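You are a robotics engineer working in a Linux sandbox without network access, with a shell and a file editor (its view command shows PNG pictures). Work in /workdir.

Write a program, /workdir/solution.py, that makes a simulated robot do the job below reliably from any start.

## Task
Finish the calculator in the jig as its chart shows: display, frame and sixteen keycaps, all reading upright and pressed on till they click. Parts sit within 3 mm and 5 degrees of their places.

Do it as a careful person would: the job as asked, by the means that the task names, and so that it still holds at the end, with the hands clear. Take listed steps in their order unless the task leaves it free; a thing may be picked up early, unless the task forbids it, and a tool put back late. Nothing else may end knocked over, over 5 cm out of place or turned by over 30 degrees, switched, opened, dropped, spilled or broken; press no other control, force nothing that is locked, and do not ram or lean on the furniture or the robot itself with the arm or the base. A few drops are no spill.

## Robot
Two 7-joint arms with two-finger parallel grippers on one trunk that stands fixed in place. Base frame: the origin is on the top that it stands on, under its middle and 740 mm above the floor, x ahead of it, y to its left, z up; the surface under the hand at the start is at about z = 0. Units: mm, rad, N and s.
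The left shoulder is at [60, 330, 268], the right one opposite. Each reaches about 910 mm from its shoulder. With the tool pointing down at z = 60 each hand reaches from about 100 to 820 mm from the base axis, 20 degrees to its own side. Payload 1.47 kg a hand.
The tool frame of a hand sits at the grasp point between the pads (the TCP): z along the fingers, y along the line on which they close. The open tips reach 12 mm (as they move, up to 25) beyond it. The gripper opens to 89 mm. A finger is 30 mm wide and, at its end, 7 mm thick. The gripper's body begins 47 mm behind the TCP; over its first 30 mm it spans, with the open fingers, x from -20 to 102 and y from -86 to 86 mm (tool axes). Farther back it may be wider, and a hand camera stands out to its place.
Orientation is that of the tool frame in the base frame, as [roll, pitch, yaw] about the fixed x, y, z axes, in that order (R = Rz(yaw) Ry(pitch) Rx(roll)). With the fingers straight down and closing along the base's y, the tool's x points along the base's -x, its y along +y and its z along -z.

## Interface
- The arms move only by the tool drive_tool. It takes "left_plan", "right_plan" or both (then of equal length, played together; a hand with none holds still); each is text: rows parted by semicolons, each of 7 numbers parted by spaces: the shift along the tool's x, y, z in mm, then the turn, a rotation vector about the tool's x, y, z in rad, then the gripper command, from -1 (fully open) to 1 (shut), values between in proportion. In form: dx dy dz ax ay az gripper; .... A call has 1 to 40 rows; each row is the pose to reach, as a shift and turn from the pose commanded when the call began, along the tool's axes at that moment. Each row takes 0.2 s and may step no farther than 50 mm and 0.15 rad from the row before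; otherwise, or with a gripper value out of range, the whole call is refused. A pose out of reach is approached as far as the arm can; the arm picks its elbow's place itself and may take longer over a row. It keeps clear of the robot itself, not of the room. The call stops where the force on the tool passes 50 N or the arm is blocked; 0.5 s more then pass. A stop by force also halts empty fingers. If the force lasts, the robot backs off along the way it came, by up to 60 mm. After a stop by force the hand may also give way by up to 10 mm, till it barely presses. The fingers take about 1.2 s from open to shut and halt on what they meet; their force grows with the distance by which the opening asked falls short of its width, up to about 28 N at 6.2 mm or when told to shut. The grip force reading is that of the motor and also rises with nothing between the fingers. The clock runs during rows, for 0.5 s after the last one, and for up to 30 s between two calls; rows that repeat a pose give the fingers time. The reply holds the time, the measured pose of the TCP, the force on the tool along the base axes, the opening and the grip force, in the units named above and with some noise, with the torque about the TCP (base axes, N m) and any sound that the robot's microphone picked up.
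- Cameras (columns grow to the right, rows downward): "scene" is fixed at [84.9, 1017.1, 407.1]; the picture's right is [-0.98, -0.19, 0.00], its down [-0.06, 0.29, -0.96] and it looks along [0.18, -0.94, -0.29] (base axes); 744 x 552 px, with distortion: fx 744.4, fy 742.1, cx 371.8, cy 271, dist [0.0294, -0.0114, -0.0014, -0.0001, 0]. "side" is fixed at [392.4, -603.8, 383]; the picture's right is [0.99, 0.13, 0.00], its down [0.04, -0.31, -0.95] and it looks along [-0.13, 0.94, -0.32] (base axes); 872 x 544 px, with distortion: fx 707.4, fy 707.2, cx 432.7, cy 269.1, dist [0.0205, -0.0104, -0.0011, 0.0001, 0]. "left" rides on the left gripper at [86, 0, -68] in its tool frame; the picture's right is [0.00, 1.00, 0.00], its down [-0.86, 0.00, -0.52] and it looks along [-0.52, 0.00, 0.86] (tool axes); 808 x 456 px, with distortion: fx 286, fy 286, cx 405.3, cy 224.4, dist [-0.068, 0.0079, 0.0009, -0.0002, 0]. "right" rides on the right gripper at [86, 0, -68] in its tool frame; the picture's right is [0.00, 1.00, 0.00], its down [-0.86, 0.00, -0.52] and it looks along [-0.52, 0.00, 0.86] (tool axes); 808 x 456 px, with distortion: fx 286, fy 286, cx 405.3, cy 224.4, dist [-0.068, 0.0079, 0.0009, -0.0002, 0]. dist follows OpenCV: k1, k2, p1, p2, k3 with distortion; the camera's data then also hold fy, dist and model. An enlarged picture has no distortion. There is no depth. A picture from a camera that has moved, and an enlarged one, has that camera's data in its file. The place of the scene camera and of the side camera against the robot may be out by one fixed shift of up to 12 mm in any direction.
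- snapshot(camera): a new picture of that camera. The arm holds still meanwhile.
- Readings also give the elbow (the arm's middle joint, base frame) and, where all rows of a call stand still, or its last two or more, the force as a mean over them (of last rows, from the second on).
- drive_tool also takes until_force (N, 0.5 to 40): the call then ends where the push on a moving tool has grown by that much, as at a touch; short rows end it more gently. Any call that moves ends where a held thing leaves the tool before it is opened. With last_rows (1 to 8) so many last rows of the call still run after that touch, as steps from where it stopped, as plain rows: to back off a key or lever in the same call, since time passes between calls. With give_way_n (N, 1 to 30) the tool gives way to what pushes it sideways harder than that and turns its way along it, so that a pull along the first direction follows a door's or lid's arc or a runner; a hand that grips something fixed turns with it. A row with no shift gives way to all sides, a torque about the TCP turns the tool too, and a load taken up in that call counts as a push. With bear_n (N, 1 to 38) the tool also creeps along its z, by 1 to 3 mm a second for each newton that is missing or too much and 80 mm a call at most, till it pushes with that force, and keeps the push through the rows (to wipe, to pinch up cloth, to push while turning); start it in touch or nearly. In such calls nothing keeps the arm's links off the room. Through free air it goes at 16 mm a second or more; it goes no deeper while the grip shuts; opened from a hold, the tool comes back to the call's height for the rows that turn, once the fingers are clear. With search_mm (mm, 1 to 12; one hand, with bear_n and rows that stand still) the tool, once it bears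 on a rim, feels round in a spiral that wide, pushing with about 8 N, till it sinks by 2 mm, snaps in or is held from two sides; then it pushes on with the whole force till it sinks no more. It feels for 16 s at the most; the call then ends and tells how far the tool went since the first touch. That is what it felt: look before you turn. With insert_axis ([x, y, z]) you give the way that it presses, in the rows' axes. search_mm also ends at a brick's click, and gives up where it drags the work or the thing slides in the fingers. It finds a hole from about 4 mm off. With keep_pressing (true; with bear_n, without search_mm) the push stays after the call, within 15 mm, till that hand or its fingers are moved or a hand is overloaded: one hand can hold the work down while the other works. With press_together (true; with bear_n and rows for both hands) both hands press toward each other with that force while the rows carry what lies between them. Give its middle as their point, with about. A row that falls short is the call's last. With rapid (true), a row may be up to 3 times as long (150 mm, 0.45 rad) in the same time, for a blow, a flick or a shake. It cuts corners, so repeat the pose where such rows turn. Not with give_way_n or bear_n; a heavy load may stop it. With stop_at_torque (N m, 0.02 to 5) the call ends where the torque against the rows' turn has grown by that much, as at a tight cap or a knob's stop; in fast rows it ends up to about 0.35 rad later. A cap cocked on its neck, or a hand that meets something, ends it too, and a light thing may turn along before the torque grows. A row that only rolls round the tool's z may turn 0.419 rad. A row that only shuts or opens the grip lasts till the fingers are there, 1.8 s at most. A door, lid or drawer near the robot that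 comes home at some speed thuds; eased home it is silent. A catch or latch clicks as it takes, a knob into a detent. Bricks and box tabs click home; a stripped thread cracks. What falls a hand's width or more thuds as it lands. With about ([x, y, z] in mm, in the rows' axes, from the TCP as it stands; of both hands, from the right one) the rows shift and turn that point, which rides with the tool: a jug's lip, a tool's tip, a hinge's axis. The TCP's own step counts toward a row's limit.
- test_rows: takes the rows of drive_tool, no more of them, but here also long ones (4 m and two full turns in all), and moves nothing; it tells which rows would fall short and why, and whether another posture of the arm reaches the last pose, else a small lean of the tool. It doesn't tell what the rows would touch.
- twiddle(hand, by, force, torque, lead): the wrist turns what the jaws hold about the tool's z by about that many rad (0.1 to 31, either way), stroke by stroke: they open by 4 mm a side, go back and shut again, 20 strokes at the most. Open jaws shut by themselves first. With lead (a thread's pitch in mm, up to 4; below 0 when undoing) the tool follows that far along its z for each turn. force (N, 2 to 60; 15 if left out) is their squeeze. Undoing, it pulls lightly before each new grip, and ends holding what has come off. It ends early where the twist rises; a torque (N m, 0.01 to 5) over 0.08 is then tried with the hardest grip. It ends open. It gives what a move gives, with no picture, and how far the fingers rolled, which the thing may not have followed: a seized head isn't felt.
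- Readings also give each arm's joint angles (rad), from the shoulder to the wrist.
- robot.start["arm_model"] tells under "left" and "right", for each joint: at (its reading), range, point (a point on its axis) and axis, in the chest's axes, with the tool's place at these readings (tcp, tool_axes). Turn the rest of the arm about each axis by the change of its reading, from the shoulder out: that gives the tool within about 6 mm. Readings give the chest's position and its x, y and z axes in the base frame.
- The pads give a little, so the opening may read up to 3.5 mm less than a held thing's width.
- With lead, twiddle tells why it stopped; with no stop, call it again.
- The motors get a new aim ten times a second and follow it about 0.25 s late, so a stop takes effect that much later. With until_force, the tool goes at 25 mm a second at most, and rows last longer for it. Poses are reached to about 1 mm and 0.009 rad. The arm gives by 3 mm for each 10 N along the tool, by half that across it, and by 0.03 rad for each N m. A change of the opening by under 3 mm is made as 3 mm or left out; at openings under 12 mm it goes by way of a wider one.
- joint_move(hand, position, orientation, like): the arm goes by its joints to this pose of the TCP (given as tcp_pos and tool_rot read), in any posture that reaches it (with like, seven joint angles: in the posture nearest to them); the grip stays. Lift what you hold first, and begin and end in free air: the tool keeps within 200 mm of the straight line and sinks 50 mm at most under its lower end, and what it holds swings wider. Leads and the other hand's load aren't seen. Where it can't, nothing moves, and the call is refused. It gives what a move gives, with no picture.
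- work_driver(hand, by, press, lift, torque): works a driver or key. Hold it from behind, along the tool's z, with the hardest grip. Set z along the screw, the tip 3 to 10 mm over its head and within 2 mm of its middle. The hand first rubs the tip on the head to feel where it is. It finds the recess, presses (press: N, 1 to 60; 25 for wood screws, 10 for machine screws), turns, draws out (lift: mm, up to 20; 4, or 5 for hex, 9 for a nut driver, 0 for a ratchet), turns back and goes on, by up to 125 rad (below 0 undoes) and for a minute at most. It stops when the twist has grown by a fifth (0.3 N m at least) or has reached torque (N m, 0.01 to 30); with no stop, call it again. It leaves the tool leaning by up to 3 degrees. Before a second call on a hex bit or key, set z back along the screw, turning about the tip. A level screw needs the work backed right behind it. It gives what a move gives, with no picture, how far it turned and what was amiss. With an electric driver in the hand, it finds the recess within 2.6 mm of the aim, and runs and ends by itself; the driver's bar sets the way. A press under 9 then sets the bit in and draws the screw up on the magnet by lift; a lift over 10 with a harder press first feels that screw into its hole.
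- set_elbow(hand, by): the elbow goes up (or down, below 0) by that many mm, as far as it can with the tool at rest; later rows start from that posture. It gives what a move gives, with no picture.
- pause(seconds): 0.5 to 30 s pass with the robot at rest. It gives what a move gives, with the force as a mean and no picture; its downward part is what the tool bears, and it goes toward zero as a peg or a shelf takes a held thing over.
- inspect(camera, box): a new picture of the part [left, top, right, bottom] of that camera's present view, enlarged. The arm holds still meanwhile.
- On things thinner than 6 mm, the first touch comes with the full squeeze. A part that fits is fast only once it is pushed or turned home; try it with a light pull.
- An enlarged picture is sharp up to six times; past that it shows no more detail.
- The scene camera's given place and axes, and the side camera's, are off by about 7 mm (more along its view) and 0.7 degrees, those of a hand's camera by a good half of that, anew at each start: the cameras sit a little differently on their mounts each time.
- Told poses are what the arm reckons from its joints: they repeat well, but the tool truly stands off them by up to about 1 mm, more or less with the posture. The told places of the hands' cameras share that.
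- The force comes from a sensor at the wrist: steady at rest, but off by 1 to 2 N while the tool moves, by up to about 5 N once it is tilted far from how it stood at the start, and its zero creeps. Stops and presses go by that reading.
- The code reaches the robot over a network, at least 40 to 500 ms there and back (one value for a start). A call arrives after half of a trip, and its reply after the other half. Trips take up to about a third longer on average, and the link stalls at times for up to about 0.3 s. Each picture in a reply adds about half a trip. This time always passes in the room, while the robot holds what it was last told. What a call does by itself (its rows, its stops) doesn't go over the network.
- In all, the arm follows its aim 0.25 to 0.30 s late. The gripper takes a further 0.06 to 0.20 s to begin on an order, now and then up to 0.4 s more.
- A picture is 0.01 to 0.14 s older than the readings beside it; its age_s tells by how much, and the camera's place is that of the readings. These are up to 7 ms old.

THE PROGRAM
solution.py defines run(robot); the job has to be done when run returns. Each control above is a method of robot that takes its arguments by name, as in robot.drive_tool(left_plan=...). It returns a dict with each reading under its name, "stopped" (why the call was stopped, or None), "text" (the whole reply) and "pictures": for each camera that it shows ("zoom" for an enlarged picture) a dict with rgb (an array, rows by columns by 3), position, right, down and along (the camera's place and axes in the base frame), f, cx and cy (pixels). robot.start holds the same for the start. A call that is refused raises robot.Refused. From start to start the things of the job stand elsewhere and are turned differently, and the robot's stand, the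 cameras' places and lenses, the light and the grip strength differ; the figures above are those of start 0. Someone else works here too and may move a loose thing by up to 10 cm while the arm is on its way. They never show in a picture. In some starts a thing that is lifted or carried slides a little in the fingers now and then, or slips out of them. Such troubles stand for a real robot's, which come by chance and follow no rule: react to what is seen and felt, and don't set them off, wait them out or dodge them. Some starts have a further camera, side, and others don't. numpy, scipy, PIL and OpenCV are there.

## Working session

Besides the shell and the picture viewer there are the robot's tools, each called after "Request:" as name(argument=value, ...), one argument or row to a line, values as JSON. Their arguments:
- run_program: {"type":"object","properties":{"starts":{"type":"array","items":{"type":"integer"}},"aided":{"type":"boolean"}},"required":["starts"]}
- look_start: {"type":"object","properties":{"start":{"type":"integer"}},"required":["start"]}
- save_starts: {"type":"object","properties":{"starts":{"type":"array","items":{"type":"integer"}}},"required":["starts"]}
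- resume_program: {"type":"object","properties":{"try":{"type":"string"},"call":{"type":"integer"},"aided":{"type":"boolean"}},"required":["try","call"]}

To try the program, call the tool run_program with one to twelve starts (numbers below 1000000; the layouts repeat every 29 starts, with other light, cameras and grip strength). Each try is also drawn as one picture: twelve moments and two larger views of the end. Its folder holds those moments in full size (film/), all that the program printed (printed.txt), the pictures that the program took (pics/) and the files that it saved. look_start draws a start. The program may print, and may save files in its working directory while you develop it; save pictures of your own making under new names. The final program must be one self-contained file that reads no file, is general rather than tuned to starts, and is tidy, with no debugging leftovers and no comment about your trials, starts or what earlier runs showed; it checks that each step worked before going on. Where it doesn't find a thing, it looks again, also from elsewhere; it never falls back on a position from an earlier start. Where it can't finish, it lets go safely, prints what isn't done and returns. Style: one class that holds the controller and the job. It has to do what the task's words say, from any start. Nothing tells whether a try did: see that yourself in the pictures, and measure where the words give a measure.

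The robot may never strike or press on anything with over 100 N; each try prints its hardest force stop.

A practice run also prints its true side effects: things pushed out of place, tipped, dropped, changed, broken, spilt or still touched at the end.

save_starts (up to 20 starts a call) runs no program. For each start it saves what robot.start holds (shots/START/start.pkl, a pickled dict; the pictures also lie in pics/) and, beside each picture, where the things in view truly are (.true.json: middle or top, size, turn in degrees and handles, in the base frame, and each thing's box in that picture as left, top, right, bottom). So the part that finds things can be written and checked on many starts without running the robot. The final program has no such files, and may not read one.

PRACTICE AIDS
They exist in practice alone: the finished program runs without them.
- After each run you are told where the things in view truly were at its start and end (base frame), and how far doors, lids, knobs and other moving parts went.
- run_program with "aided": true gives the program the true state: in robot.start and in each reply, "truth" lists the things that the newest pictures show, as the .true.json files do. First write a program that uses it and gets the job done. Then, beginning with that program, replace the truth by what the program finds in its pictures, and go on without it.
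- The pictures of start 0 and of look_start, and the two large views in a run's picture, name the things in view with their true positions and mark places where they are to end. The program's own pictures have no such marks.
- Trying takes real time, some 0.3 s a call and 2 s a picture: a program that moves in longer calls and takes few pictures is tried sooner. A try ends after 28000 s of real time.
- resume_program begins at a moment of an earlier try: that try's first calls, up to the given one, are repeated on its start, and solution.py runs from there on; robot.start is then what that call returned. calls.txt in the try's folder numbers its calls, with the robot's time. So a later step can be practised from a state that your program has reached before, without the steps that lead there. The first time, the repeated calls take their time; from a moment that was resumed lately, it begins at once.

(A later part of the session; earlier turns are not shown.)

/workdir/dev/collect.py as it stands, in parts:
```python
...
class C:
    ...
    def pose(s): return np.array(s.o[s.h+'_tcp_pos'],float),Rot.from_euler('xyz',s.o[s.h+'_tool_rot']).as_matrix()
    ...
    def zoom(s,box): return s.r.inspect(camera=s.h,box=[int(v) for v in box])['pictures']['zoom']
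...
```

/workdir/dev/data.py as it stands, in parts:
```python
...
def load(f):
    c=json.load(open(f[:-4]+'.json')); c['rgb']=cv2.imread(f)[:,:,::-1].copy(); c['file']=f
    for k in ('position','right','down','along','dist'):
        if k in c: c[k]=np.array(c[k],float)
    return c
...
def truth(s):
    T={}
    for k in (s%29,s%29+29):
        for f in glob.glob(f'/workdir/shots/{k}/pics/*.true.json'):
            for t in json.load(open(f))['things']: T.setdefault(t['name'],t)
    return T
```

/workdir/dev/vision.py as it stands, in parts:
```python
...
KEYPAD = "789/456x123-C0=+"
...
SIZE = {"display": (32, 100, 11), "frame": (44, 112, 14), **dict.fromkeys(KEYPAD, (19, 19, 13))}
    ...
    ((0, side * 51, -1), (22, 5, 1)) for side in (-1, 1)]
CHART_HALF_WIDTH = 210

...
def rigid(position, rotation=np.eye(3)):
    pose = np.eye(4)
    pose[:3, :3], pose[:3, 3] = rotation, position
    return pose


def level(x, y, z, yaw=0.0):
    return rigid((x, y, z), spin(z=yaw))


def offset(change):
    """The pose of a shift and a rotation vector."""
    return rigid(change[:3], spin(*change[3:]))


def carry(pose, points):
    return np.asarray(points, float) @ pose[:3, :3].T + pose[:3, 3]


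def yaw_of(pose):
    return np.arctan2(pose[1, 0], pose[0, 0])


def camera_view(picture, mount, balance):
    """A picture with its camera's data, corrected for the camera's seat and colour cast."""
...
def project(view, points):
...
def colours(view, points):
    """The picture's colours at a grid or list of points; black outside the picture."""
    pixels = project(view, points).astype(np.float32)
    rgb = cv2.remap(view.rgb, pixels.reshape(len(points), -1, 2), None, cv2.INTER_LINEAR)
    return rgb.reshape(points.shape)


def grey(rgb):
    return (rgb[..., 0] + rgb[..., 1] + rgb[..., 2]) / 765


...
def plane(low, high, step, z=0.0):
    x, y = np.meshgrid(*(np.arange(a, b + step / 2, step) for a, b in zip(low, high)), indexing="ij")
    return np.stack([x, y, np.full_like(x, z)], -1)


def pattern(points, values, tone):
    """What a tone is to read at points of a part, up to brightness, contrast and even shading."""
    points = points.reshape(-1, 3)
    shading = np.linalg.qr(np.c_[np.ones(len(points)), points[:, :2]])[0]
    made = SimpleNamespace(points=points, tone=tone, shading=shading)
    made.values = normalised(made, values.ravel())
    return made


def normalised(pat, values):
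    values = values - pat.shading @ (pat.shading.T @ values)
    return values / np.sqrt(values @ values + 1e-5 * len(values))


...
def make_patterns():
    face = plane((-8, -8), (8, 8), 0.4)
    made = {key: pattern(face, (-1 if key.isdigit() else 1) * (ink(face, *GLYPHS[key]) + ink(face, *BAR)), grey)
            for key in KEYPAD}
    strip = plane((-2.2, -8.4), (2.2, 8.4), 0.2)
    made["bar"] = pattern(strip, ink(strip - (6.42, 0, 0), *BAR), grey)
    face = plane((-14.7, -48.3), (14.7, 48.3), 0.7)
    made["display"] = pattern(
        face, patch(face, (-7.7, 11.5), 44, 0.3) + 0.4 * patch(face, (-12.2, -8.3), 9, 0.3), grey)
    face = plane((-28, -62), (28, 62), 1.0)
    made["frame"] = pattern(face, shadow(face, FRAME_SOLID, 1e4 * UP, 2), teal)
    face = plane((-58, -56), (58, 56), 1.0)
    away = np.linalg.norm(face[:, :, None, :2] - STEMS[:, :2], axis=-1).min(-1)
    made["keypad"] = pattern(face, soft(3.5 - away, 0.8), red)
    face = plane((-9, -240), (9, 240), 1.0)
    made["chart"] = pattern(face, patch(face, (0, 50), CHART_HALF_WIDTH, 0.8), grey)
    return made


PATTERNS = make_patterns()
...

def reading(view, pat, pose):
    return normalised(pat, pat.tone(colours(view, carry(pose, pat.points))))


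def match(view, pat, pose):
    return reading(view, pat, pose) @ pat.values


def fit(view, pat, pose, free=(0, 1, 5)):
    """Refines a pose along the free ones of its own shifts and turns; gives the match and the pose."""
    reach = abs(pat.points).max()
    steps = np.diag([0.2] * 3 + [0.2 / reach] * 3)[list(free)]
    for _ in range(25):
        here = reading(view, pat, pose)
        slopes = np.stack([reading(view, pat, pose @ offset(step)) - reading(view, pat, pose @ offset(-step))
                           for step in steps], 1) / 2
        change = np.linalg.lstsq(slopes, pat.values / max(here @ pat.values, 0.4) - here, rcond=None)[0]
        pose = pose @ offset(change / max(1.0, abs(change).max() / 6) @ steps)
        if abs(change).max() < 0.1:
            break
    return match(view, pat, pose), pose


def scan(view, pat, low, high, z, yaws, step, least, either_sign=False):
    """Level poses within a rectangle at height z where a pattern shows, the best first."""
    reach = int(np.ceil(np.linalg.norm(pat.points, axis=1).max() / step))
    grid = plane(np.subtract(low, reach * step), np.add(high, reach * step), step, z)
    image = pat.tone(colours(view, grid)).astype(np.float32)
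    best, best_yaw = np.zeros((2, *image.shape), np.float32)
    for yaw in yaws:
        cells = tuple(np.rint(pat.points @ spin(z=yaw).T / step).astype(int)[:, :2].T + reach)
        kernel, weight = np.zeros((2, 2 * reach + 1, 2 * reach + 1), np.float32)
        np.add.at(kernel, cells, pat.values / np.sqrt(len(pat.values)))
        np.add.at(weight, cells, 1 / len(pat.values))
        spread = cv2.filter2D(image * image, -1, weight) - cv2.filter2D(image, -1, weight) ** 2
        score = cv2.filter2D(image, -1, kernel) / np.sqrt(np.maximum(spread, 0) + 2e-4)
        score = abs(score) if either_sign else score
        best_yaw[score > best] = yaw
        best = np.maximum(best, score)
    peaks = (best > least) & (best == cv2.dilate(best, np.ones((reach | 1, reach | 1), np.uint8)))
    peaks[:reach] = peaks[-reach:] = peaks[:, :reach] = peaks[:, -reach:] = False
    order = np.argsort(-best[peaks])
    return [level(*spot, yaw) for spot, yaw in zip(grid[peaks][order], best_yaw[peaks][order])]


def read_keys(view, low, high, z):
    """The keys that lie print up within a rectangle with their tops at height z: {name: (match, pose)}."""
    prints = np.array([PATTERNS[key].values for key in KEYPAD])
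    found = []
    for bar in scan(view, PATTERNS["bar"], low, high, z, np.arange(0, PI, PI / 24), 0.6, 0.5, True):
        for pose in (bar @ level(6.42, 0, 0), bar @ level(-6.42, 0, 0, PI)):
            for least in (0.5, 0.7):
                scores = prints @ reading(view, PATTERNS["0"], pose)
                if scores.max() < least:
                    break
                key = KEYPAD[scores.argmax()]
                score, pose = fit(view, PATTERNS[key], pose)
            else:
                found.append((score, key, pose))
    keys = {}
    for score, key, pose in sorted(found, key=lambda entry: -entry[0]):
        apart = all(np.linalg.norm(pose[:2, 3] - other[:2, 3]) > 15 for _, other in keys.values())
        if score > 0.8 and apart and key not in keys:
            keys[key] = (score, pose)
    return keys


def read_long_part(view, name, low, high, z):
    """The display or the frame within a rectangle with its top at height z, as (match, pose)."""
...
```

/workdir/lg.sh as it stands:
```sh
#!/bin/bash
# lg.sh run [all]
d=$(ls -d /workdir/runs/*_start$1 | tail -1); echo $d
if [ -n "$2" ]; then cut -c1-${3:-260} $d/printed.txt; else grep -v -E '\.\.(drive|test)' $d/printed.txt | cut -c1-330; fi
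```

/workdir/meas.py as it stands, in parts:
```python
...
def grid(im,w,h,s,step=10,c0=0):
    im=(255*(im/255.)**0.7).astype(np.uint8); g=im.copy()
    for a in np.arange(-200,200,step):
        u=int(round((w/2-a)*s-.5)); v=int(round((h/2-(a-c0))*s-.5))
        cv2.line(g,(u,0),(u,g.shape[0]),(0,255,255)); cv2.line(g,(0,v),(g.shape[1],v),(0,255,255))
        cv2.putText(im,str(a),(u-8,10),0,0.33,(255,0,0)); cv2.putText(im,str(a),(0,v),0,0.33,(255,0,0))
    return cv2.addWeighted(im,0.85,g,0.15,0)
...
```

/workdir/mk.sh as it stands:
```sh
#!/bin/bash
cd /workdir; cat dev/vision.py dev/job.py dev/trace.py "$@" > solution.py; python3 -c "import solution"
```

```bash
cd /workdir; cat /tmp/h.py; cat dev/data.py; cat dev/t_survey.py; ls runs
```

```text
import sys,pickle; sys.path.insert(0,'dev')
from data import *; from vision import *
np.set_printoptions(suppress=True,precision=2)
d='runs/013_start1/pics/'; m=np.array([-3.0821,3.7044,2.4743,-0.0108,0.0022,-0.0062])
S=pickle.load(open('shots/1/start.pkl','rb')); T0=rigid(S['left_tcp_pos'],Rotation.from_euler('xyz',S['left_tool_rot']).as_matrix())
seat=np.linalg.inv(T0)@camera_view(S['pictures']['left'],m,1).pose; print(seat)
def rich(points,values,order,gain):
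    points=points.reshape(-1,3); values=values.ravel(); u=points[:,:2]/abs(points[:,:2]).max(0)
    P=np.polynomial.legendre.legvander2d(u[:,0],u[:,1],[order,order]); G=np.polynomial.legendre.legvander2d(u[:,0],u[:,1],[gain,gain])
    Q=np.linalg.qr(np.c_[P,G*values[:,None]])[0]; k=P.shape[1]
    p=SimpleNamespace(points=points,tone=grey,shading=np.delete(Q,k,1)); p.values=normalised(p,values); return p
sets=[('7',114,119,122),('8',133,138,140),('9',153,160,164),('/',175,181),('/',191,197),('/',207,214),('/',224,230,233),('4',241,249),('4',258,266,268)]
fs=sorted(int(f.split('/')[-1].split('_')[0]) for f in glob.glob(d+'*zoom.png')); i=fs.index(278); print(fs[i:i+12]); sets+=[('5',*fs[i:i+3]),('6',*fs[i+3:i+6])]
for key,pre,*held in sets:
    v=camera_view(load(d+'%03d_zoom.png'%pre),m,1); tool=v.pose@np.linalg.inv(seat)
    c=carry(tool,[0,0,52])[:2]; sc,pose=read_keys(v,c-15,c+15,13)[key]
    rel=np.linalg.inv(tool)@pose; rel[:3,3]=[0,0,17.5]
    sz,p3=fit(v,PATTERNS[key],pose,(0,1,2,5))
    face=plane((-7.8,-7.8),(7.8,7.8),0.2)
    mod=(-1 if key.isdigit() else 1)*(ink(face,*GLYPHS[key])+ink(face,*BAR)); pic=grey(colours(v,carry(pose,face))); sg=-1 if key.isdigit() else 1
    pic=pic-np.median(pic)
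    print(key,'%.3f'%sc,'z free %.2f'%p3[2,3])
    for h in held:
        w=camera_view(load(d+'%03d_zoom.png'%h),m,1); t=w.pose@np.linalg.inv(seat); out=[]
        for pat in (rich(face,mod,5,2),rich(face,pic,5,2),rich(face,pic,8,3)):
            p=max([t@rigid((x,0,0))@rel for x in np.arange(-3,3,.5)],key=lambda q:match(w,pat,q)); ac=int(abs(rel[1,1])>0.7)
            for _ in range(2): s,p=fit(w,pat,p,(0,1,2,3+ac,5))
            r=np.linalg.inv(t)@p; out.append('%.3f %s %5.1f'%(s,r[:3,3],np.degrees(r[0,2])))
        print('    ',' | '.join(out))
import numpy as np, cv2, json, glob, re
def load(f):
    c=json.load(open(f[:-4]+'.json')); c['rgb']=cv2.imread(f)[:,:,::-1].copy(); c['file']=f
    for k in ('position','right','down','along','dist'):
        if k in c: c[k]=np.array(c[k],float)
    return c
def survey(d):
    fs=sorted(glob.glob(d+'/pics/*.png')); return np.load(d+'/calib.npy'),[load(f) for f in fs[-15:]]
def truth(s):
    T={}
    for k in (s%29,s%29+29):
        for f in glob.glob(f'/workdir/shots/{k}/pics/*.true.json'):
            for t in json.load(open(f))['things']: T.setdefault(t['name'],t)
    return T
import sys,time; sys.path.insert(0,'dev')
from data import *; from vision import *
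import pickle
names=dict(zip('seven eight nine divide four five six times one two three minus clear zero equals plus'.split(),KEYPAD))
allobs={}
for s in map(int,sys.argv[1:]):
    t0=time.time(); x,ps=survey(f'runs/012_start{s}'); T={names.get(k.split()[0],k.split()[1].replace('module','display')):v for k,v in truth(s).items()}
    got={}; low=[]
    for k,p in enumerate(ps):
        v=camera_view(p,x[3:]); cy=v.pose[1,3]
        if k%5==0:
            for n,z in (('display',11),('frame',14)):
                sc,pose=read_long_part(v,n,(20,cy-280),(590,cy+20),z)
                if pose is not None: low.append((n[0],round(sc,2),*pose[:2,3].round().astype(int).tolist()))
                if sc>got.get(n,(0,))[0]: got[n]=(sc,pose)
        else:
            c=np.array([[0,0],[807,0],[0,454],[807,454]]); d=np.c_[(c-v.centre)/v.focal,np.ones(4)]@v.pose[:3,:3].T; P=v.pose[:3,3]+d*(13-v.pose[2,3])/d[:,2:]
            for n,(sc,pose) in read_keys(v,np.maximum(P[:,:2].min(0),[10,-999]),np.minimum(P[:,:2].max(0),[600,999]),13).items():
                allobs.setdefault(n,[]).append((p['file'],x[3:],pose,sc))
                if n in got and np.linalg.norm(got[n][1][:2,3]-pose[:2,3])>4: print('  conflict',n,got[n][0],sc,got[n][1][:2,3],pose[:2,3])
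                if sc>got.get(n,(0,))[0]: got[n]=(sc,pose)
    print(s,'t %.1f'%(time.time()-t0),'missing',[n for n in SIZE if n not in got],'min score %.2f'%min(v[0] for k,v in got.items() if len(k)==1),low)
    for n,(sc,pose) in got.items():
        if n in T:
            e=pose[:2,3]-T[n]['centre'][:2]; a=np.degrees(wrap(yaw_of(pose)-np.radians(T[n]['yaw']+90)))
            if abs(e).max()>2 or abs(a)>1.5 or len(n)>1: print('   ',n,round(sc,2),e.round(1),round(a,1))
pickle.dump(allobs,open('/tmp/obs.pkl','wb'))
002_start1
004_start0
005_start0
006_start0
007_start0
008_start0
009_start0
010_start0
011_start1
011_start27
012_start0
012_start1
012_start2
012_start3
012_start4
012_start5
012_start6
012_start7
012_start8
012_start9
013_start1
```

```bash
cd /workdir; ./lg.sh 1 | head -120; ls runs/013_start1; ls runs/013_start1/pics | wc -l
```

```text
/workdir/runs/013_start1
board [308.4042 469.8245  -0.0007  -3.0821   3.7044   2.4743  -0.0108   0.0022  -0.0062] 0.3858337290780647
   82   78 survey -1 -> None 
   82   79 plan_direct display -> G(display w32.0 [ 0.    0.   17.05] r(array([ 0.,  0., -1.]), np.float64(0.0))) 
  111   86 pick G(display w32.0 [ 0.    0.   17.05] r(array([ 0.,  0., -1.]), np.float64(0.0))) -> True 
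  111   87 look_at_held -> True G(display w32.0 [ 1.29  0.28 16.66] r(array([-0.001, -0.   , -1.   ]), np.float64(0.1))) 0.861
  114   90 look_at_held -> True G(display w32.0 [ 1.44 -0.03 16.29] r(array([-0.001, -0.   , -1.   ]), np.float64(0.1))) 0.914
  127   97 bear_down 12 -> True (array([407.3, 469.2,  49.5]), ['the left tool went since the first touch: [-0.9, 0.5, -1.3]', 'heard: snap', 'stopped in row 3 (left hand): it sank and bears again, or is held from two sides; the commanded pose is now the measured one'])
  127   97 press_home -> True 
  130   98 install display -> True 
  130   99 plan_direct frame -> G(frame w44.0 [-0.   -0.   15.94] r(array([-0., -0., -1.]), np.float64(-0.0))) 
  139  105 look_around frame [347.5 334.2  14. ] -> None 
  139  105 pick G(frame w44.0 [-0.   -0.   15.94] r(array([-0., -0., -1.]), np.float64(-0.0))) -> False 
  139  106 plan_direct frame -> G(frame w44.0 [-0.   -0.   15.94] r(array([-0., -0., -1.]), np.float64(-0.0))) 
  157  113 pick G(frame w44.0 [-0.   -0.   15.94] r(array([-0., -0., -1.]), np.float64(-0.0))) -> True 
  157  115 look_at_held -> True G(frame w44.0 [-0.09  0.03 14.83] r(array([-0.002,  0.   , -1.   ]), np.float64(0.0))) 0.970
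  162  120 look_at_held -> True G(frame w44.0 [ 0.73  0.23 14.73] r(array([-0.009,  0.   , -1.   ]), np.float64(-0.1))) 0.886
  185  134 bear_down 12 -> False (array([407.6, 470. ,  51.3]), ['the left tool went since the first touch: [-0.9, -1.1, -0.2]'])
  187  135 bear_down 28 -> True (array([407.7, 470.7,  49.7]), ['heard: snap'])
  187  135 press_home -> True 
  191  137 install frame -> True 
  191  137 plan_direct 7 -> G(7 w19.0 [-0.  -0.  17.5] r(array([-0., -0., -1.]), np.float64(-0.0))) 
  203  143 pick G(7 w19.0 [-0.  -0.  17.5] r(array([-0., -0., -1.]), np.float64(-0.0))) -> True 
  203  144 look_at_held -> True G(7 w19.0 [-0.3   0.14 18.32] r(array([ 0.015, -0.   , -1.   ]), np.float64(0.0))) 0.844
  207  148 look_at_held -> True G(7 w19.0 [ 0.71  0.02 17.39] r(array([-0.034,  0.   , -0.999]), np.float64(-0.4))) 0.855
  214  151 bear_down 12 -> True (array([351.9, 512. ,  56. ]), ['the left tool went since the first touch: [-0.1, 0.3, -0.7]', 'heard: snap', 'stopped in row 3 (left hand): it sank and bears again, or is held from two sides; the commanded pose is now the measured one'])
  214  151 press_home -> True 
  216  152 install 7 -> True 
  216  153 plan_direct 8 -> G(8 w19.0 [ 0.   0.  17.5] r(array([ 0.,  0., -1.]), np.float64(0.0))) 
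  230  159 pick G(8 w19.0 [ 0.   0.  17.5] r(array([ 0.,  0., -1.]), np.float64(0.0))) -> True 
  230  160 look_at_held -> True G(8 w19.0 [-2.23  0.57 18.69] r(array([ 0.03,  0.  , -1.  ]), np.float64(0.1))) 0.798
  234  163 look_at_held -> True G(8 w19.0 [-0.27 -0.05 17.43] r(array([ 0.004,  0.   , -1.   ]), np.float64(-0.0))) 0.889
  240  167 bear_down 12 -> True (array([352.7, 483.9,  55.6]), ['the left tool went since the first touch: [-0.2, -0.1, -0.8]', 'heard: snap', 'stopped in row 3 (left hand): it sank and bears again, or is held from two sides; the commanded pose is now the measured one'])
  240  167 press_home -> True 
  243  168 install 8 -> True 
  243  169 plan_direct 9 -> G(9 w19.0 [ 0.   0.  17.5] r(array([ 0.,  0., -1.]), np.float64(0.0))) 
  262  177 pick G(9 w19.0 [ 0.   0.  17.5] r(array([ 0.,  0., -1.]), np.float64(0.0))) -> True 
  262  178 look_at_held -> True G(9 w19.0 [-3.65 -0.07 19.65] r(array([ 0.038, -0.   , -0.999]), np.float64(-0.2))) 0.873
  270  185 look_at_held -> True G(9 w19.0 [-1.07 -0.14 16.64] r(array([-0.02,  0.  , -1.  ]), np.float64(-0.1))) 0.888
  277  189 bear_down 12 -> True (array([351.8, 457.4,  55.5]), ['the left tool went since the first touch: [-0.7, 0.1, -0.8]', 'heard: snap', 'stopped in row 3 (left hand): it sank and bears again, or is held from two sides; the commanded pose is now the measured one'])
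  277  189 press_home -> True 
  279  190 install 9 -> True 
  279  191 plan_direct / -> G(/ w19.0 [ 0.   0.  17.5] r(array([ 0.,  0., -1.]), np.float64(0.0))) 
  294  198 pick G(/ w19.0 [ 0.   0.  17.5] r(array([ 0.,  0., -1.]), np.float64(0.0))) -> True 
  294  199 look_at_held -> False G(/ w19.0 [ 0.   0.  17.5] r(array([ 0.,  0., -1.]), np.float64(0.0))) 0.707
  303  204 set_aside -> None 
  303  204 plan_direct / -> G(/ w19.0 [ 0.   0.  17.5] r(array([ 0.,  0., -1.]), np.float64(0.0))) 
  314  209 pick G(/ w19.0 [ 0.   0.  17.5] r(array([ 0.,  0., -1.]), np.float64(0.0))) -> True 
  314  210 look_at_held -> False G(/ w19.0 [ 0.   0.  17.5] r(array([ 0.,  0., -1.]), np.float64(0.0))) 0.747
  323  215 set_aside -> None 
  323  215 plan_direct / -> G(/ w19.0 [ 0.   0.  17.5] r(array([ 0.,  0., -1.]), np.float64(0.0))) 
  334  221 pick G(/ w19.0 [ 0.   0.  17.5] r(array([ 0.,  0., -1.]), np.float64(0.0))) -> True 
  334  223 look_at_held -> False G(/ w19.0 [ 0.   0.  17.5] r(array([ 0.,  0., -1.]), np.float64(0.0))) 0.728
  343  228 set_aside -> None 
  343  229 plan_direct / -> G(/ w19.0 [ 0.   0.  17.5] r(array([ 0.,  0., -1.]), np.float64(0.0))) 
  354  235 pick G(/ w19.0 [ 0.   0.  17.5] r(array([ 0.,  0., -1.]), np.float64(0.0))) -> True 
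  354  236 look_at_held -> True G(/ w19.0 [-0.07  0.02 17.22] r(array([-0.039,  0.   , -0.999]), np.float64(-0.4))) 0.762
  360  241 look_at_held -> True G(/ w19.0 [ 0.7  -0.04 15.73] r(array([-0.044,  0.   , -0.999]), np.float64(-0.3))) 0.886
  364  244 bear_down 12 -> True (array([352.3, 428.3,  55.2]), ['the left tool went since the first touch: [0.0, -0.1, -0.7]', 'heard: snap', 'stopped in row 3 (left hand): it sank and bears again, or is held from two sides; the commanded pose is now the measured one'])
  364  244 press_home -> True 
  367  245 install / -> True 
  367  246 plan_direct 4 -> G(4 w19.0 [ 0.  -0.  17.5] r(array([ 0., -0., -1.]), np.float64(0.0))) 
  381  252 pick G(4 w19.0 [ 0.  -0.  17.5] r(array([ 0., -0., -1.]), np.float64(0.0))) -> True 
  381  254 look_at_held -> False G(4 w19.0 [ 0.  -0.  17.5] r(array([ 0., -0., -1.]), np.float64(0.0))) 0.719
  391  258 set_aside -> None 
  391  259 plan_direct 4 -> G(4 w19.0 [ 0.   0.  17.5] r(array([ 0.,  0., -1.]), np.float64(0.0))) 
  405  265 pick G(4 w19.0 [ 0.   0.  17.5] r(array([ 0.,  0., -1.]), np.float64(0.0))) -> True 
  405  266 look_at_held -> True G(4 w19.0 [-1.27 -0.12 18.63] r(array([ 0.009, -0.   , -1.   ]), np.float64(-0.1))) 0.852
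  408  268 look_at_held -> True G(4 w19.0 [-0.39 -0.2  17.1 ] r(array([ 0.038, -0.   , -0.999]), np.float64(0.3))) 0.883
  416  272 bear_down 12 -> True (array([322.5, 510.4,  55.2]), ['the left tool went since the first touch: [-1.2, -1.7, -5.3]', 'heard: snap', 'stopped in row 3 (left hand): it sank and bears again, or is held from two sides; the commanded pose is now the measured one'])
  416  272 press_home -> True 
  418  274 install 4 -> True 
  418  274 plan_direct 5 -> G(5 w19.0 [ 0.   0.  17.5] r(array([ 0.,  0., -1.]), np.float64(0.0))) 
  431  279 pick G(5 w19.0 [ 0.   0.  17.5] r(array([ 0.,  0., -1.]), np.float64(0.0))) -> True 
  431  280 look_at_held -> True G(5 w19.0 [ 0.27  0.24 17.71] r(array([-0.005,  0.   , -1.   ]), np.float64(0.6))) 0.876
  435  282 look_at_held -> True G(5 w19.0 [ 0.46  0.04 17.94] r(array([ 0.003,  0.   , -1.   ]), np.float64(0.5))) 0.888
  440  285 bear_down 12 -> True (array([323.6, 483. ,  56.1]), ['the left tool went since the first touch: [0.2, -0.1, -0.9]', 'heard: snap', 'stopped in row 3 (left hand): it sank and bears again, or is held from two sides; the commanded pose is now the measured one'])
  440  285 press_home -> True 
  444  286 install 5 -> True 
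  444  293 plan_direct 6 -> G(6 w19.0 [-1.49 -0.   17.65] r(array([-0.199, -0.   , -0.98 ]), np.float64(0.0))) 
  463  298 pick G(6 w19.0 [-1.49 -0.   17.65] r(array([-0.199, -0.   , -0.98 ]), np.float64(0.0))) -> True 
  463  299 look_at_held -> True G(6 w19.0 [-3.35  0.32 19.43] r(array([-0.187,  0.   , -0.982]), np.float64(-0.0))) 0.852
  466  302 look_at_held -> True G(6 w19.0 [-5.77  0.78 21.54] r(array([-0.166,  0.   , -0.986]), np.float64(0.6))) 0.860
  477  309 bear_down 12 -> False (array([331.3, 454.7,  62.2]), ['the left tool went since the first touch: [-1.4, -1.9, -1.2]', 'stopped in row 3 (left hand): it sank and bears again, or is held from two sides; the commanded pose is now the measured one'])
  479  311 bear_down 28 -> False (array([332.9, 454.8,  60.9]), [])
  481  313 look_at_held -> True G(6 w19.0 [-7.44  0.2  23.17] r(array([-0.15 ,  0.   , -0.989]), np.float64(0.5))) 0.857
  491  321 bear_down 12 -> False (array([332.4, 456.5,  60.8]), ['the left tool went since the first touch: [-1.8, 0.1, -5.0]', 'stopped in row 3 (left hand): it sank and bears again, or is held from two sides; the commanded pose is now the measured one'])
  492  323 bear_down 28 -> False (array([333.8, 456.4,  59.9]), [])
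  494  325 look_at_held -> True G(6 w19.0 [-8.25  0.28 23.57] r(array([-0.069,  0.001, -0.998]), np.float64(0.7))) 0.837
  512  339 bear_down 12 -> False (array([332.7, 453.9,  59.9]), ['the left tool went since the first touch: [-0.6, -2.4, -4.6]', 'stopped in row 3 (left hand): it sank and bears again, or is held from two sides; the commanded pose is now the measured one'])
  514  340 bear_down 28 -> False (array([333.3, 454.1,  59.1]), [])
  516  341 press_home -> False 
  523  346 set_aside -> None 
  523  347 plan_direct 6 -> G(6 w19.0 [ 0.   0.  17.5] r(array([ 0.,  0., -1.]), np.float64(0.0))) 
  530  354 look_around 6 [335.  329.8  13. ] -> None 
  530  354 pick G(6 w19.0 [ 0.   0.  17.5] r(array([ 0.,  0., -1.]), np.float64(0.0))) -> False 
  550  379 survey 1 -> None 
  579  408 survey -1 -> None 
  579  408 install 6 -> False 
  579  409 plan_direct x -> G(x w19.0 [-0.  -0.  17.5] r(array([-0., -0., -1.]), np.float64(-0.0))) 
  592  416 look_around x [400.1 265.6  13. ] -> None 
  592  416 pick G(x w19.0 [-0.  -0.  17.5] r(array([-0., -0., -1.]), np.float64(-0.0))) -> False 
  618  444 survey 1 -> None 
  647  470 survey -1 -> None 
  647  470 install x -> False 
  647  477 plan_direct 1 -> G(1 w19.0 [-1.49  0.   17.65] r(array([-0.199, -0.   , -0.98 ]), np.float64(-0.0))) 
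  671  483 pick G(1 w19.0 [-1.49  0.   17.65] r(array([-0.199, -0.   , -0.98 ]), np.float64(-0.0))) -> True 
  671  484 look_at_held -> True G(1 w19.0 [-3.64  0.03 18.64] r(array([-0.199,  0.   , -0.98 ]), np.float64(-1.7))) 0.839
  676  488 look_at_held -> True G(1 w19.0 [ 3.13 -0.6  12.04] r(array([-0.245, -0.   , -0.97 ]), np.float64(0.1))) 0.803
  698  500 bear_down 12 -> False (array([296.2, 512.8,  36.1]), ['the left tool went since the first touch: [2.8, 1.2, 0.0]', 'stops so far: 1, the hardest at 50 N'])
  699  501 bear_down 28 -> False (array([296.6, 512. ,  35.9]), ['stops so far: 1, the hardest at 50 N'])
  701  503 look_at_held -> True G(1 w19.0 [ 3.12 -0.3  12.59] r(array([-0.247, -0.   , -0.969]), np.float64(0.0))) 0.794
  724  515 bear_down 12 -> False (array([293.5, 512. ,  36.1]), ['the left tool went since the first touch: [0.3, -0.7, 0.0]', 'stops so far: 1, the hardest at 50 N'])
  726  516 bear_down 28 -> False (array([294.4, 511.9,  36. ]), ['stops so far: 1, the hardest at 50 N'])
  728  519 look_at_held -> True G(1 w19.0 [ 2.87 -0.43 11.93] r(array([-0.252, -0.   , -0.968]), np.float64(0.1))) 0.789
  750  531 bear_down 12 -> False (array([288.6, 513.9,  36.2]), ['the left tool went since the first touch: [-5.0, 1.7, 0.0]', 'stops so far: 1, the hardest at 50 N'])
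  751  532 bear_down 28 -> False (array([289.5, 514.3,  35.8]), ['stops so far: 1, the hardest at 50 N'])
  753  533 press_home -> False 
  762  537 set_aside -> None 
  762  538 plan_direct 1 -> G(1 w19.0 [ 0.   0.  17.5] r(array([ 0.,  0., -1.]), np.float64(0.0))) 
calls.txt
film
film.png
pics
printed.txt
solution.py
1842
```

View /workdir/runs/013_start1/pics/028_left.png

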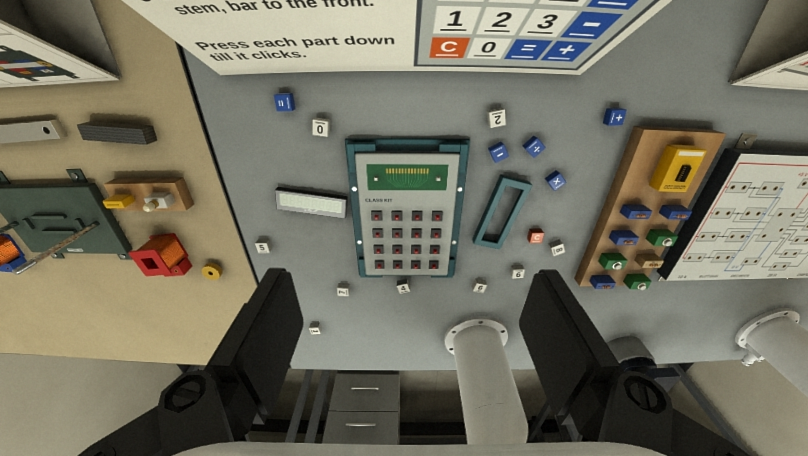

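```bash
cd /workdir; cat > /tmp/c.py <<'E'
import sys,pickle; sys.path.insert(0,'dev')
from data import *; from vision import *
np.set_printoptions(suppress=True,precision=2)
d='runs/013_start1/pics/'; m=np.array([-3.0821,3.7044,2.4743,-0.0108,0.0022,-0.0062])
v=camera_view(load(d+'028_left.png'),m,1)
g=plane((440,150),(640,800),0.7,0)
im=colours(v,g)[::-1,::-1]
cv2.imwrite('/tmp/a.png',im[:,:,::-1].clip(0,255).astype(np.uint8))
guess=level(308.4+230,469.8,0)
for p in scan(v,PATTERNS['chart'],guess[:2,3]-(50,90),guess[:2,3]+(50,90),0,np.radians(np.arange(-9,9.1,.75)),2,0.1)[:4]: print(p[:3,3],yaw_of(p),match(v,PATTERNS['chart'],p),fit(v,PATTERNS['chart'],p))
print(truth(1).keys())
E
python3 /tmp/c.py
```

```text
dict_keys(['display module', 'display frame', 'seven keycap', 'eight keycap', 'nine keycap', 'divide keycap', 'four keycap', 'five keycap', 'six keycap', 'times keycap', 'one keycap', 'two keycap', 'three keycap', 'minus keycap', 'clear keycap', 'zero keycap'])
```

View /tmp/a.png

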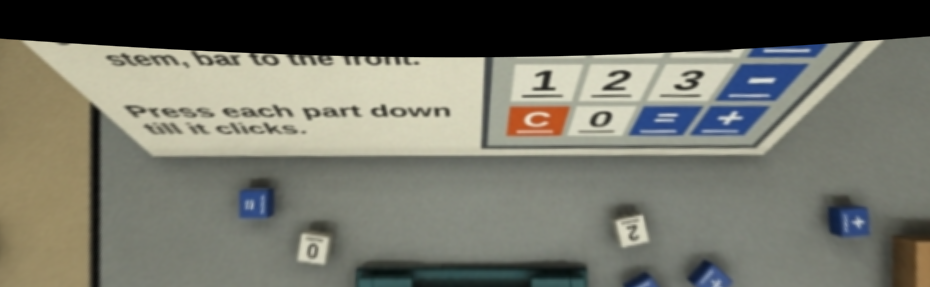

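```bash
cd /workdir; python3 - <<'E'
import re
s=open('dev/vision.py').read()
old=s[s.index("    peaks = (best > least)"):s.index("def read_keys")]
new='''    best, best_yaw, grid = (array[reach:-reach, reach:-reach] for array in (best, best_yaw, grid))
    peaks = (best > least) & (best == cv2.dilate(best, np.ones((reach | 1, reach | 1), np.uint8)))
    order = np.argsort(-best[peaks])
    return [level(*spot, yaw) for spot, yaw in zip(grid[peaks][order], best_yaw[peaks][order])]


'''
open('/tmp/vision_old.py','w').write(s)
s=s.replace(old,new)
s=s.replace('''face = plane((-9, -240), (9, 240), 1.0)''','''face = plane((-5, -250), (5, 250), 1.0)''').replace("CHART_HALF_WIDTH = 210","CHART_HALF_WIDTH = 214")
open('dev/vision.py','w').write(s)
E
python3 /tmp/c.py; ls runs/012_start0/pics | head -40; ls shots/1/pics
```

```text
[578.4 559.8   0. ] -0.07853981852531433 0.5441747243023319 (np.float64(0.5549128847977081), array([[  1.  ,   0.08,   0.  , 577.99],
       [ -0.08,   1.  ,   0.  , 562.68],
       [  0.  ,   0.  ,   1.  ,   0.  ],
       [  0.  ,   0.  ,   0.  ,   1.  ]]))
dict_keys(['display module', 'display frame', 'seven keycap', 'eight keycap', 'nine keycap', 'divide keycap', 'four keycap', 'five keycap', 'six keycap', 'times keycap', 'one keycap', 'two keycap', 'three keycap', 'minus keycap', 'clear keycap', 'zero keycap'])
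000_left.json
000_left.png
000_right.json
000_right.png
000_scene.json
000_scene.png
000_side.json
000_side.png
007_left.json
007_left.png
009_zoom.json
009_zoom.png
012_zoom.json
012_zoom.png
014_zoom.json
014_zoom.png
016_zoom.json
016_zoom.png
019_zoom.json
019_zoom.png
022_zoom.json
022_zoom.png
024_zoom.json
024_zoom.png
030_left.json
030_left.png
031_zoom.json
031_zoom.png
032_zoom.json
032_zoom.png
033_zoom.json
033_zoom.png
034_zoom.json
034_zoom.png
036_left.json
036_left.png
037_zoom.json
037_zoom.png
038_zoom.json
038_zoom.png
000_left.json
000_left.png
000_left.true.json
000_right.json
000_right.png
000_right.true.json
000_scene.json
000_scene.png
000_scene.true.json
000_side.json
000_side.png
000_side.true.json
```

```bash
cd /workdir; python3 - <<'E'
s=open('dev/vision.py').read()
old=s[s.index("def pattern("):s.index("def normalised")]
new='''def pattern(points, values, tone, shade=1, gain=0):
    """What a tone is to read at points of a part, up to shading and contrast that vary as polynomials."""
    points, values = points.reshape(-1, 3), values.ravel()
    u, v = (points[:, :2] / abs(points[:, :2]).max(0)).T
    added, scaled = ([u ** i * v ** j for i in range(order + 1) for j in range(order + 1 - i)] for order in (shade, gain))
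    basis = np.linalg.qr(np.transpose(added + [term * values for term in scaled]))[0]
    made = SimpleNamespace(points=points, tone=tone, shading=np.delete(basis, len(added), 1))
    made.values = normalised(made, values)
    return made


'''
s=s.replace(old,new)
s=s.replace("CHART_HALF_WIDTH, 0.8), grey)","CHART_HALF_WIDTH, 0.8), grey, shade=0)")
old=s[s.index("    reach = abs(pat.points).max()\n"):s.index("    for _ in range(25):")]
new='''    axes, points = np.eye(6)[list(free)], pat.points[::37]
    still, *moved = (project(view, carry(pose @ offset(axis / 1000), points)).ravel() for axis in (np.zeros(6), *axes))
    mixes, sizes, _ = np.linalg.svd(moved - still, full_matrices=False)
    steps = 0.2 * np.linalg.norm(moved[0] - still) * (mixes / sizes).T @ axes
'''
s=s.replace(old,new)
s=s.replace('''def reading(view''','''def likeness(name, view, pose):
    """The pattern of a part's top as this picture shows it."""
    x, y, _ = SIZE[name]
    face = plane((1.7 - x / 2, 1.7 - y / 2), (x / 2 - 1.7, y / 2 - 1.7), 0.2 if name in KEYPAD else 0.5)
    values = grey(colours(view, carry(pose, face)))
    return pattern(face, values - np.median(values), grey, shade=7, gain=3)


def reading(view''')
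open('dev/vision.py','w').write(s)
E
python3 /tmp/c.py | head -3
cat > /tmp/h.py <<'E'
import sys,pickle,time; sys.path.insert(0,'dev')
from data import *; from vision import *
np.set_printoptions(suppress=True,precision=2)
d='runs/013_start1/pics/'; m=np.array([-3.0821,3.7044,2.4743,-0.0108,0.0022,-0.0062])
S=pickle.load(open('shots/1/start.pkl','rb')); T0=rigid(S['left_tcp_pos'],Rotation.from_euler('xyz',S['left_tool_rot']).as_matrix())
seat=np.linalg.inv(T0)@camera_view(S['pictures']['left'],m,1).pose
sets=[('7',114,119,122),('8',133,138,140),('9',153,160,164),('/',175,181),('/',191,197),('/',207,214),('/',224,230,233),('4',241,249),('4',258,266,268)]
fs=sorted(int(f.split('/')[-1].split('_')[0]) for f in glob.glob(d+'*zoom.png')); i=fs.index(278); sets+=[('5',*fs[i:i+3]),('6',*fs[i+3:i+6])]
print([f for f in fs if 45<f<115])
i=[k for k,f in enumerate(fs) if f>58][0]
for key,pre,*held in sets+[('display',*map(int,sys.argv[1:]))][:len(sys.argv)>1]:
    v=camera_view(load(d+'%03d_zoom.png'%pre),m,1); tool=v.pose@np.linalg.inv(seat)
    c=carry(tool,[0,0,52])[:2]; sc,pose=read_keys(v,c-15,c+15,13)[key] if len(key)==1 else read_long_part(v,key,c-15,c+15,11)
    rel=np.linalg.inv(tool)@pose; rel[:3,3]=[0,0,17.5]
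    pat=likeness(key,v,pose)
    for h in held:
        t0=time.time()
        w=camera_view(load(d+'%03d_zoom.png'%h),m,1); t=w.pose@np.linalg.inv(seat); out=[]
        for z0 in (0,-4,4):
            p=max([t@rigid((x,0,z0))@rel for x in np.arange(-8,8,.5)],key=lambda q:match(w,pat,q)); ac=int(abs(rel[1,1])>0.7)
            s,p=fit(w,pat,p,(0,1,2,3+ac,5))
            r=np.linalg.inv(t)@p; out.append('%.3f %s %5.1f'%(s,r[:3,3],np.degrees(r[0,2])))
        print(key,'    ',' | '.join(out),'%.1f'%(time.time()-t0))
E
python3 /tmp/h.py
```

```text
[530.4 481.8   0. ] 0.0 0.8720264593722167 (np.float64(0.9304996645702239), array([[  1.  ,   0.  ,   0.  , 531.33],
       [ -0.  ,   1.  ,   0.  , 480.53],
       [  0.  ,   0.  ,   1.  ,   0.  ],
[48, 50, 51, 52, 59, 68, 70, 83, 90, 98, 101, 114]
7      0.973 [ 0.11  0.03 17.65]   0.7 | 0.973 [ 0.06  0.03 17.7 ]   0.7 | 0.973 [ 0.19  0.02 17.58]   0.7 0.6
7      0.966 [ 0.01  0.04 17.78]   0.1 | 0.966 [-0.02  0.05 17.8 ]   0.1 | 0.966 [ 0.    0.04 17.78]   0.1 0.5
8      0.966 [-0.52  0.05 17.42]  -0.7 | 0.966 [-0.52  0.05 17.42]  -0.7 | 0.966 [-0.56  0.05 17.47]  -0.7 0.5
8      0.962 [-0.42  0.05 17.33]  -1.0 | 0.962 [-0.45  0.06 17.36]  -0.9 | 0.961 [-0.39  0.05 17.29]  -1.1 0.5
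9      0.966 [-1.64  0.04 17.37]   0.0 | 0.966 [-1.58  0.05 17.31]   0.0 | 0.965 [-1.73  0.04 17.47]   0.1 0.5
9      0.972 [-1.6   0.04 17.38]   0.1 | 0.972 [-1.59  0.04 17.36]   0.1 | 0.972 [-1.62  0.04 17.39]   0.0 0.5
/      0.946 [-0.28  0.03 17.04]  -0.6 | 0.946 [-0.31  0.03 17.08]  -0.6 | 0.946 [-0.22  0.03 16.98]  -0.6 0.5
/      0.956 [-0.74  0.04 17.02]  -0.3 | 0.956 [-0.77  0.04 17.06]  -0.3 | 0.955 [-0.69  0.04 16.98]  -0.3 0.5
/      0.952 [-0.55  0.02 16.75]   0.4 | 0.953 [-0.58  0.02 16.78]   0.4 | 0.952 [-0.5   0.02 16.7 ]   0.3 0.5
/      0.956 [-0.39  0.03 17.04]  -0.1 | 0.955 [-0.4   0.03 17.05]  -0.1 | 0.955 [-0.35  0.03 16.99]  -0.1 0.4
/      0.959 [-0.43  0.03 17.11]  -0.2 | 0.959 [-0.49  0.03 17.17]  -0.2 | 0.957 [-0.29  0.02 16.96]  -0.3 0.5
4      0.962 [ 0.38 -0.   17.73]   0.4 | 0.961 [ 0.52 -0.01 17.58]   0.3 | 0.962 [ 0.4 -0.  17.7]   0.4 0.5
4      0.957 [ 0.25  0.08 16.75]  -0.1 | 0.957 [ 0.21  0.08 16.79]   0.1 | 0.957 [ 0.24  0.08 16.76]  -0.1 0.5
4      0.949 [ 0.27  0.07 16.73]   0.1 | 0.949 [ 0.32  0.08 16.68]   0.3 | 0.949 [ 0.26  0.07 16.74]   0.0 0.5
5      0.977 [ 0.58  0.01 17.67]  -0.3 | 0.977 [ 0.56  0.01 17.69]  -0.2 | 0.977 [ 0.59  0.01 17.66]  -0.2 0.5
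5      0.978 [ 0.63  0.01 17.63]  -0.3 | 0.978 [ 0.62  0.02 17.64]  -0.2 | 0.978 [ 0.62  0.01 17.64]  -0.2 0.5
6      0.980 [-1.31  0.06 16.8 ] -11.6 | 0.980 [-1.25  0.06 16.74] -11.6 | 0.980 [-1.32  0.06 16.81] -11.6 0.5
6      0.980 [-1.44  0.06 16.92] -11.5 | 0.980 [-1.35  0.06 16.83] -11.6 | 0.980 [-1.45  0.06 16.93] -11.5 0.5
```

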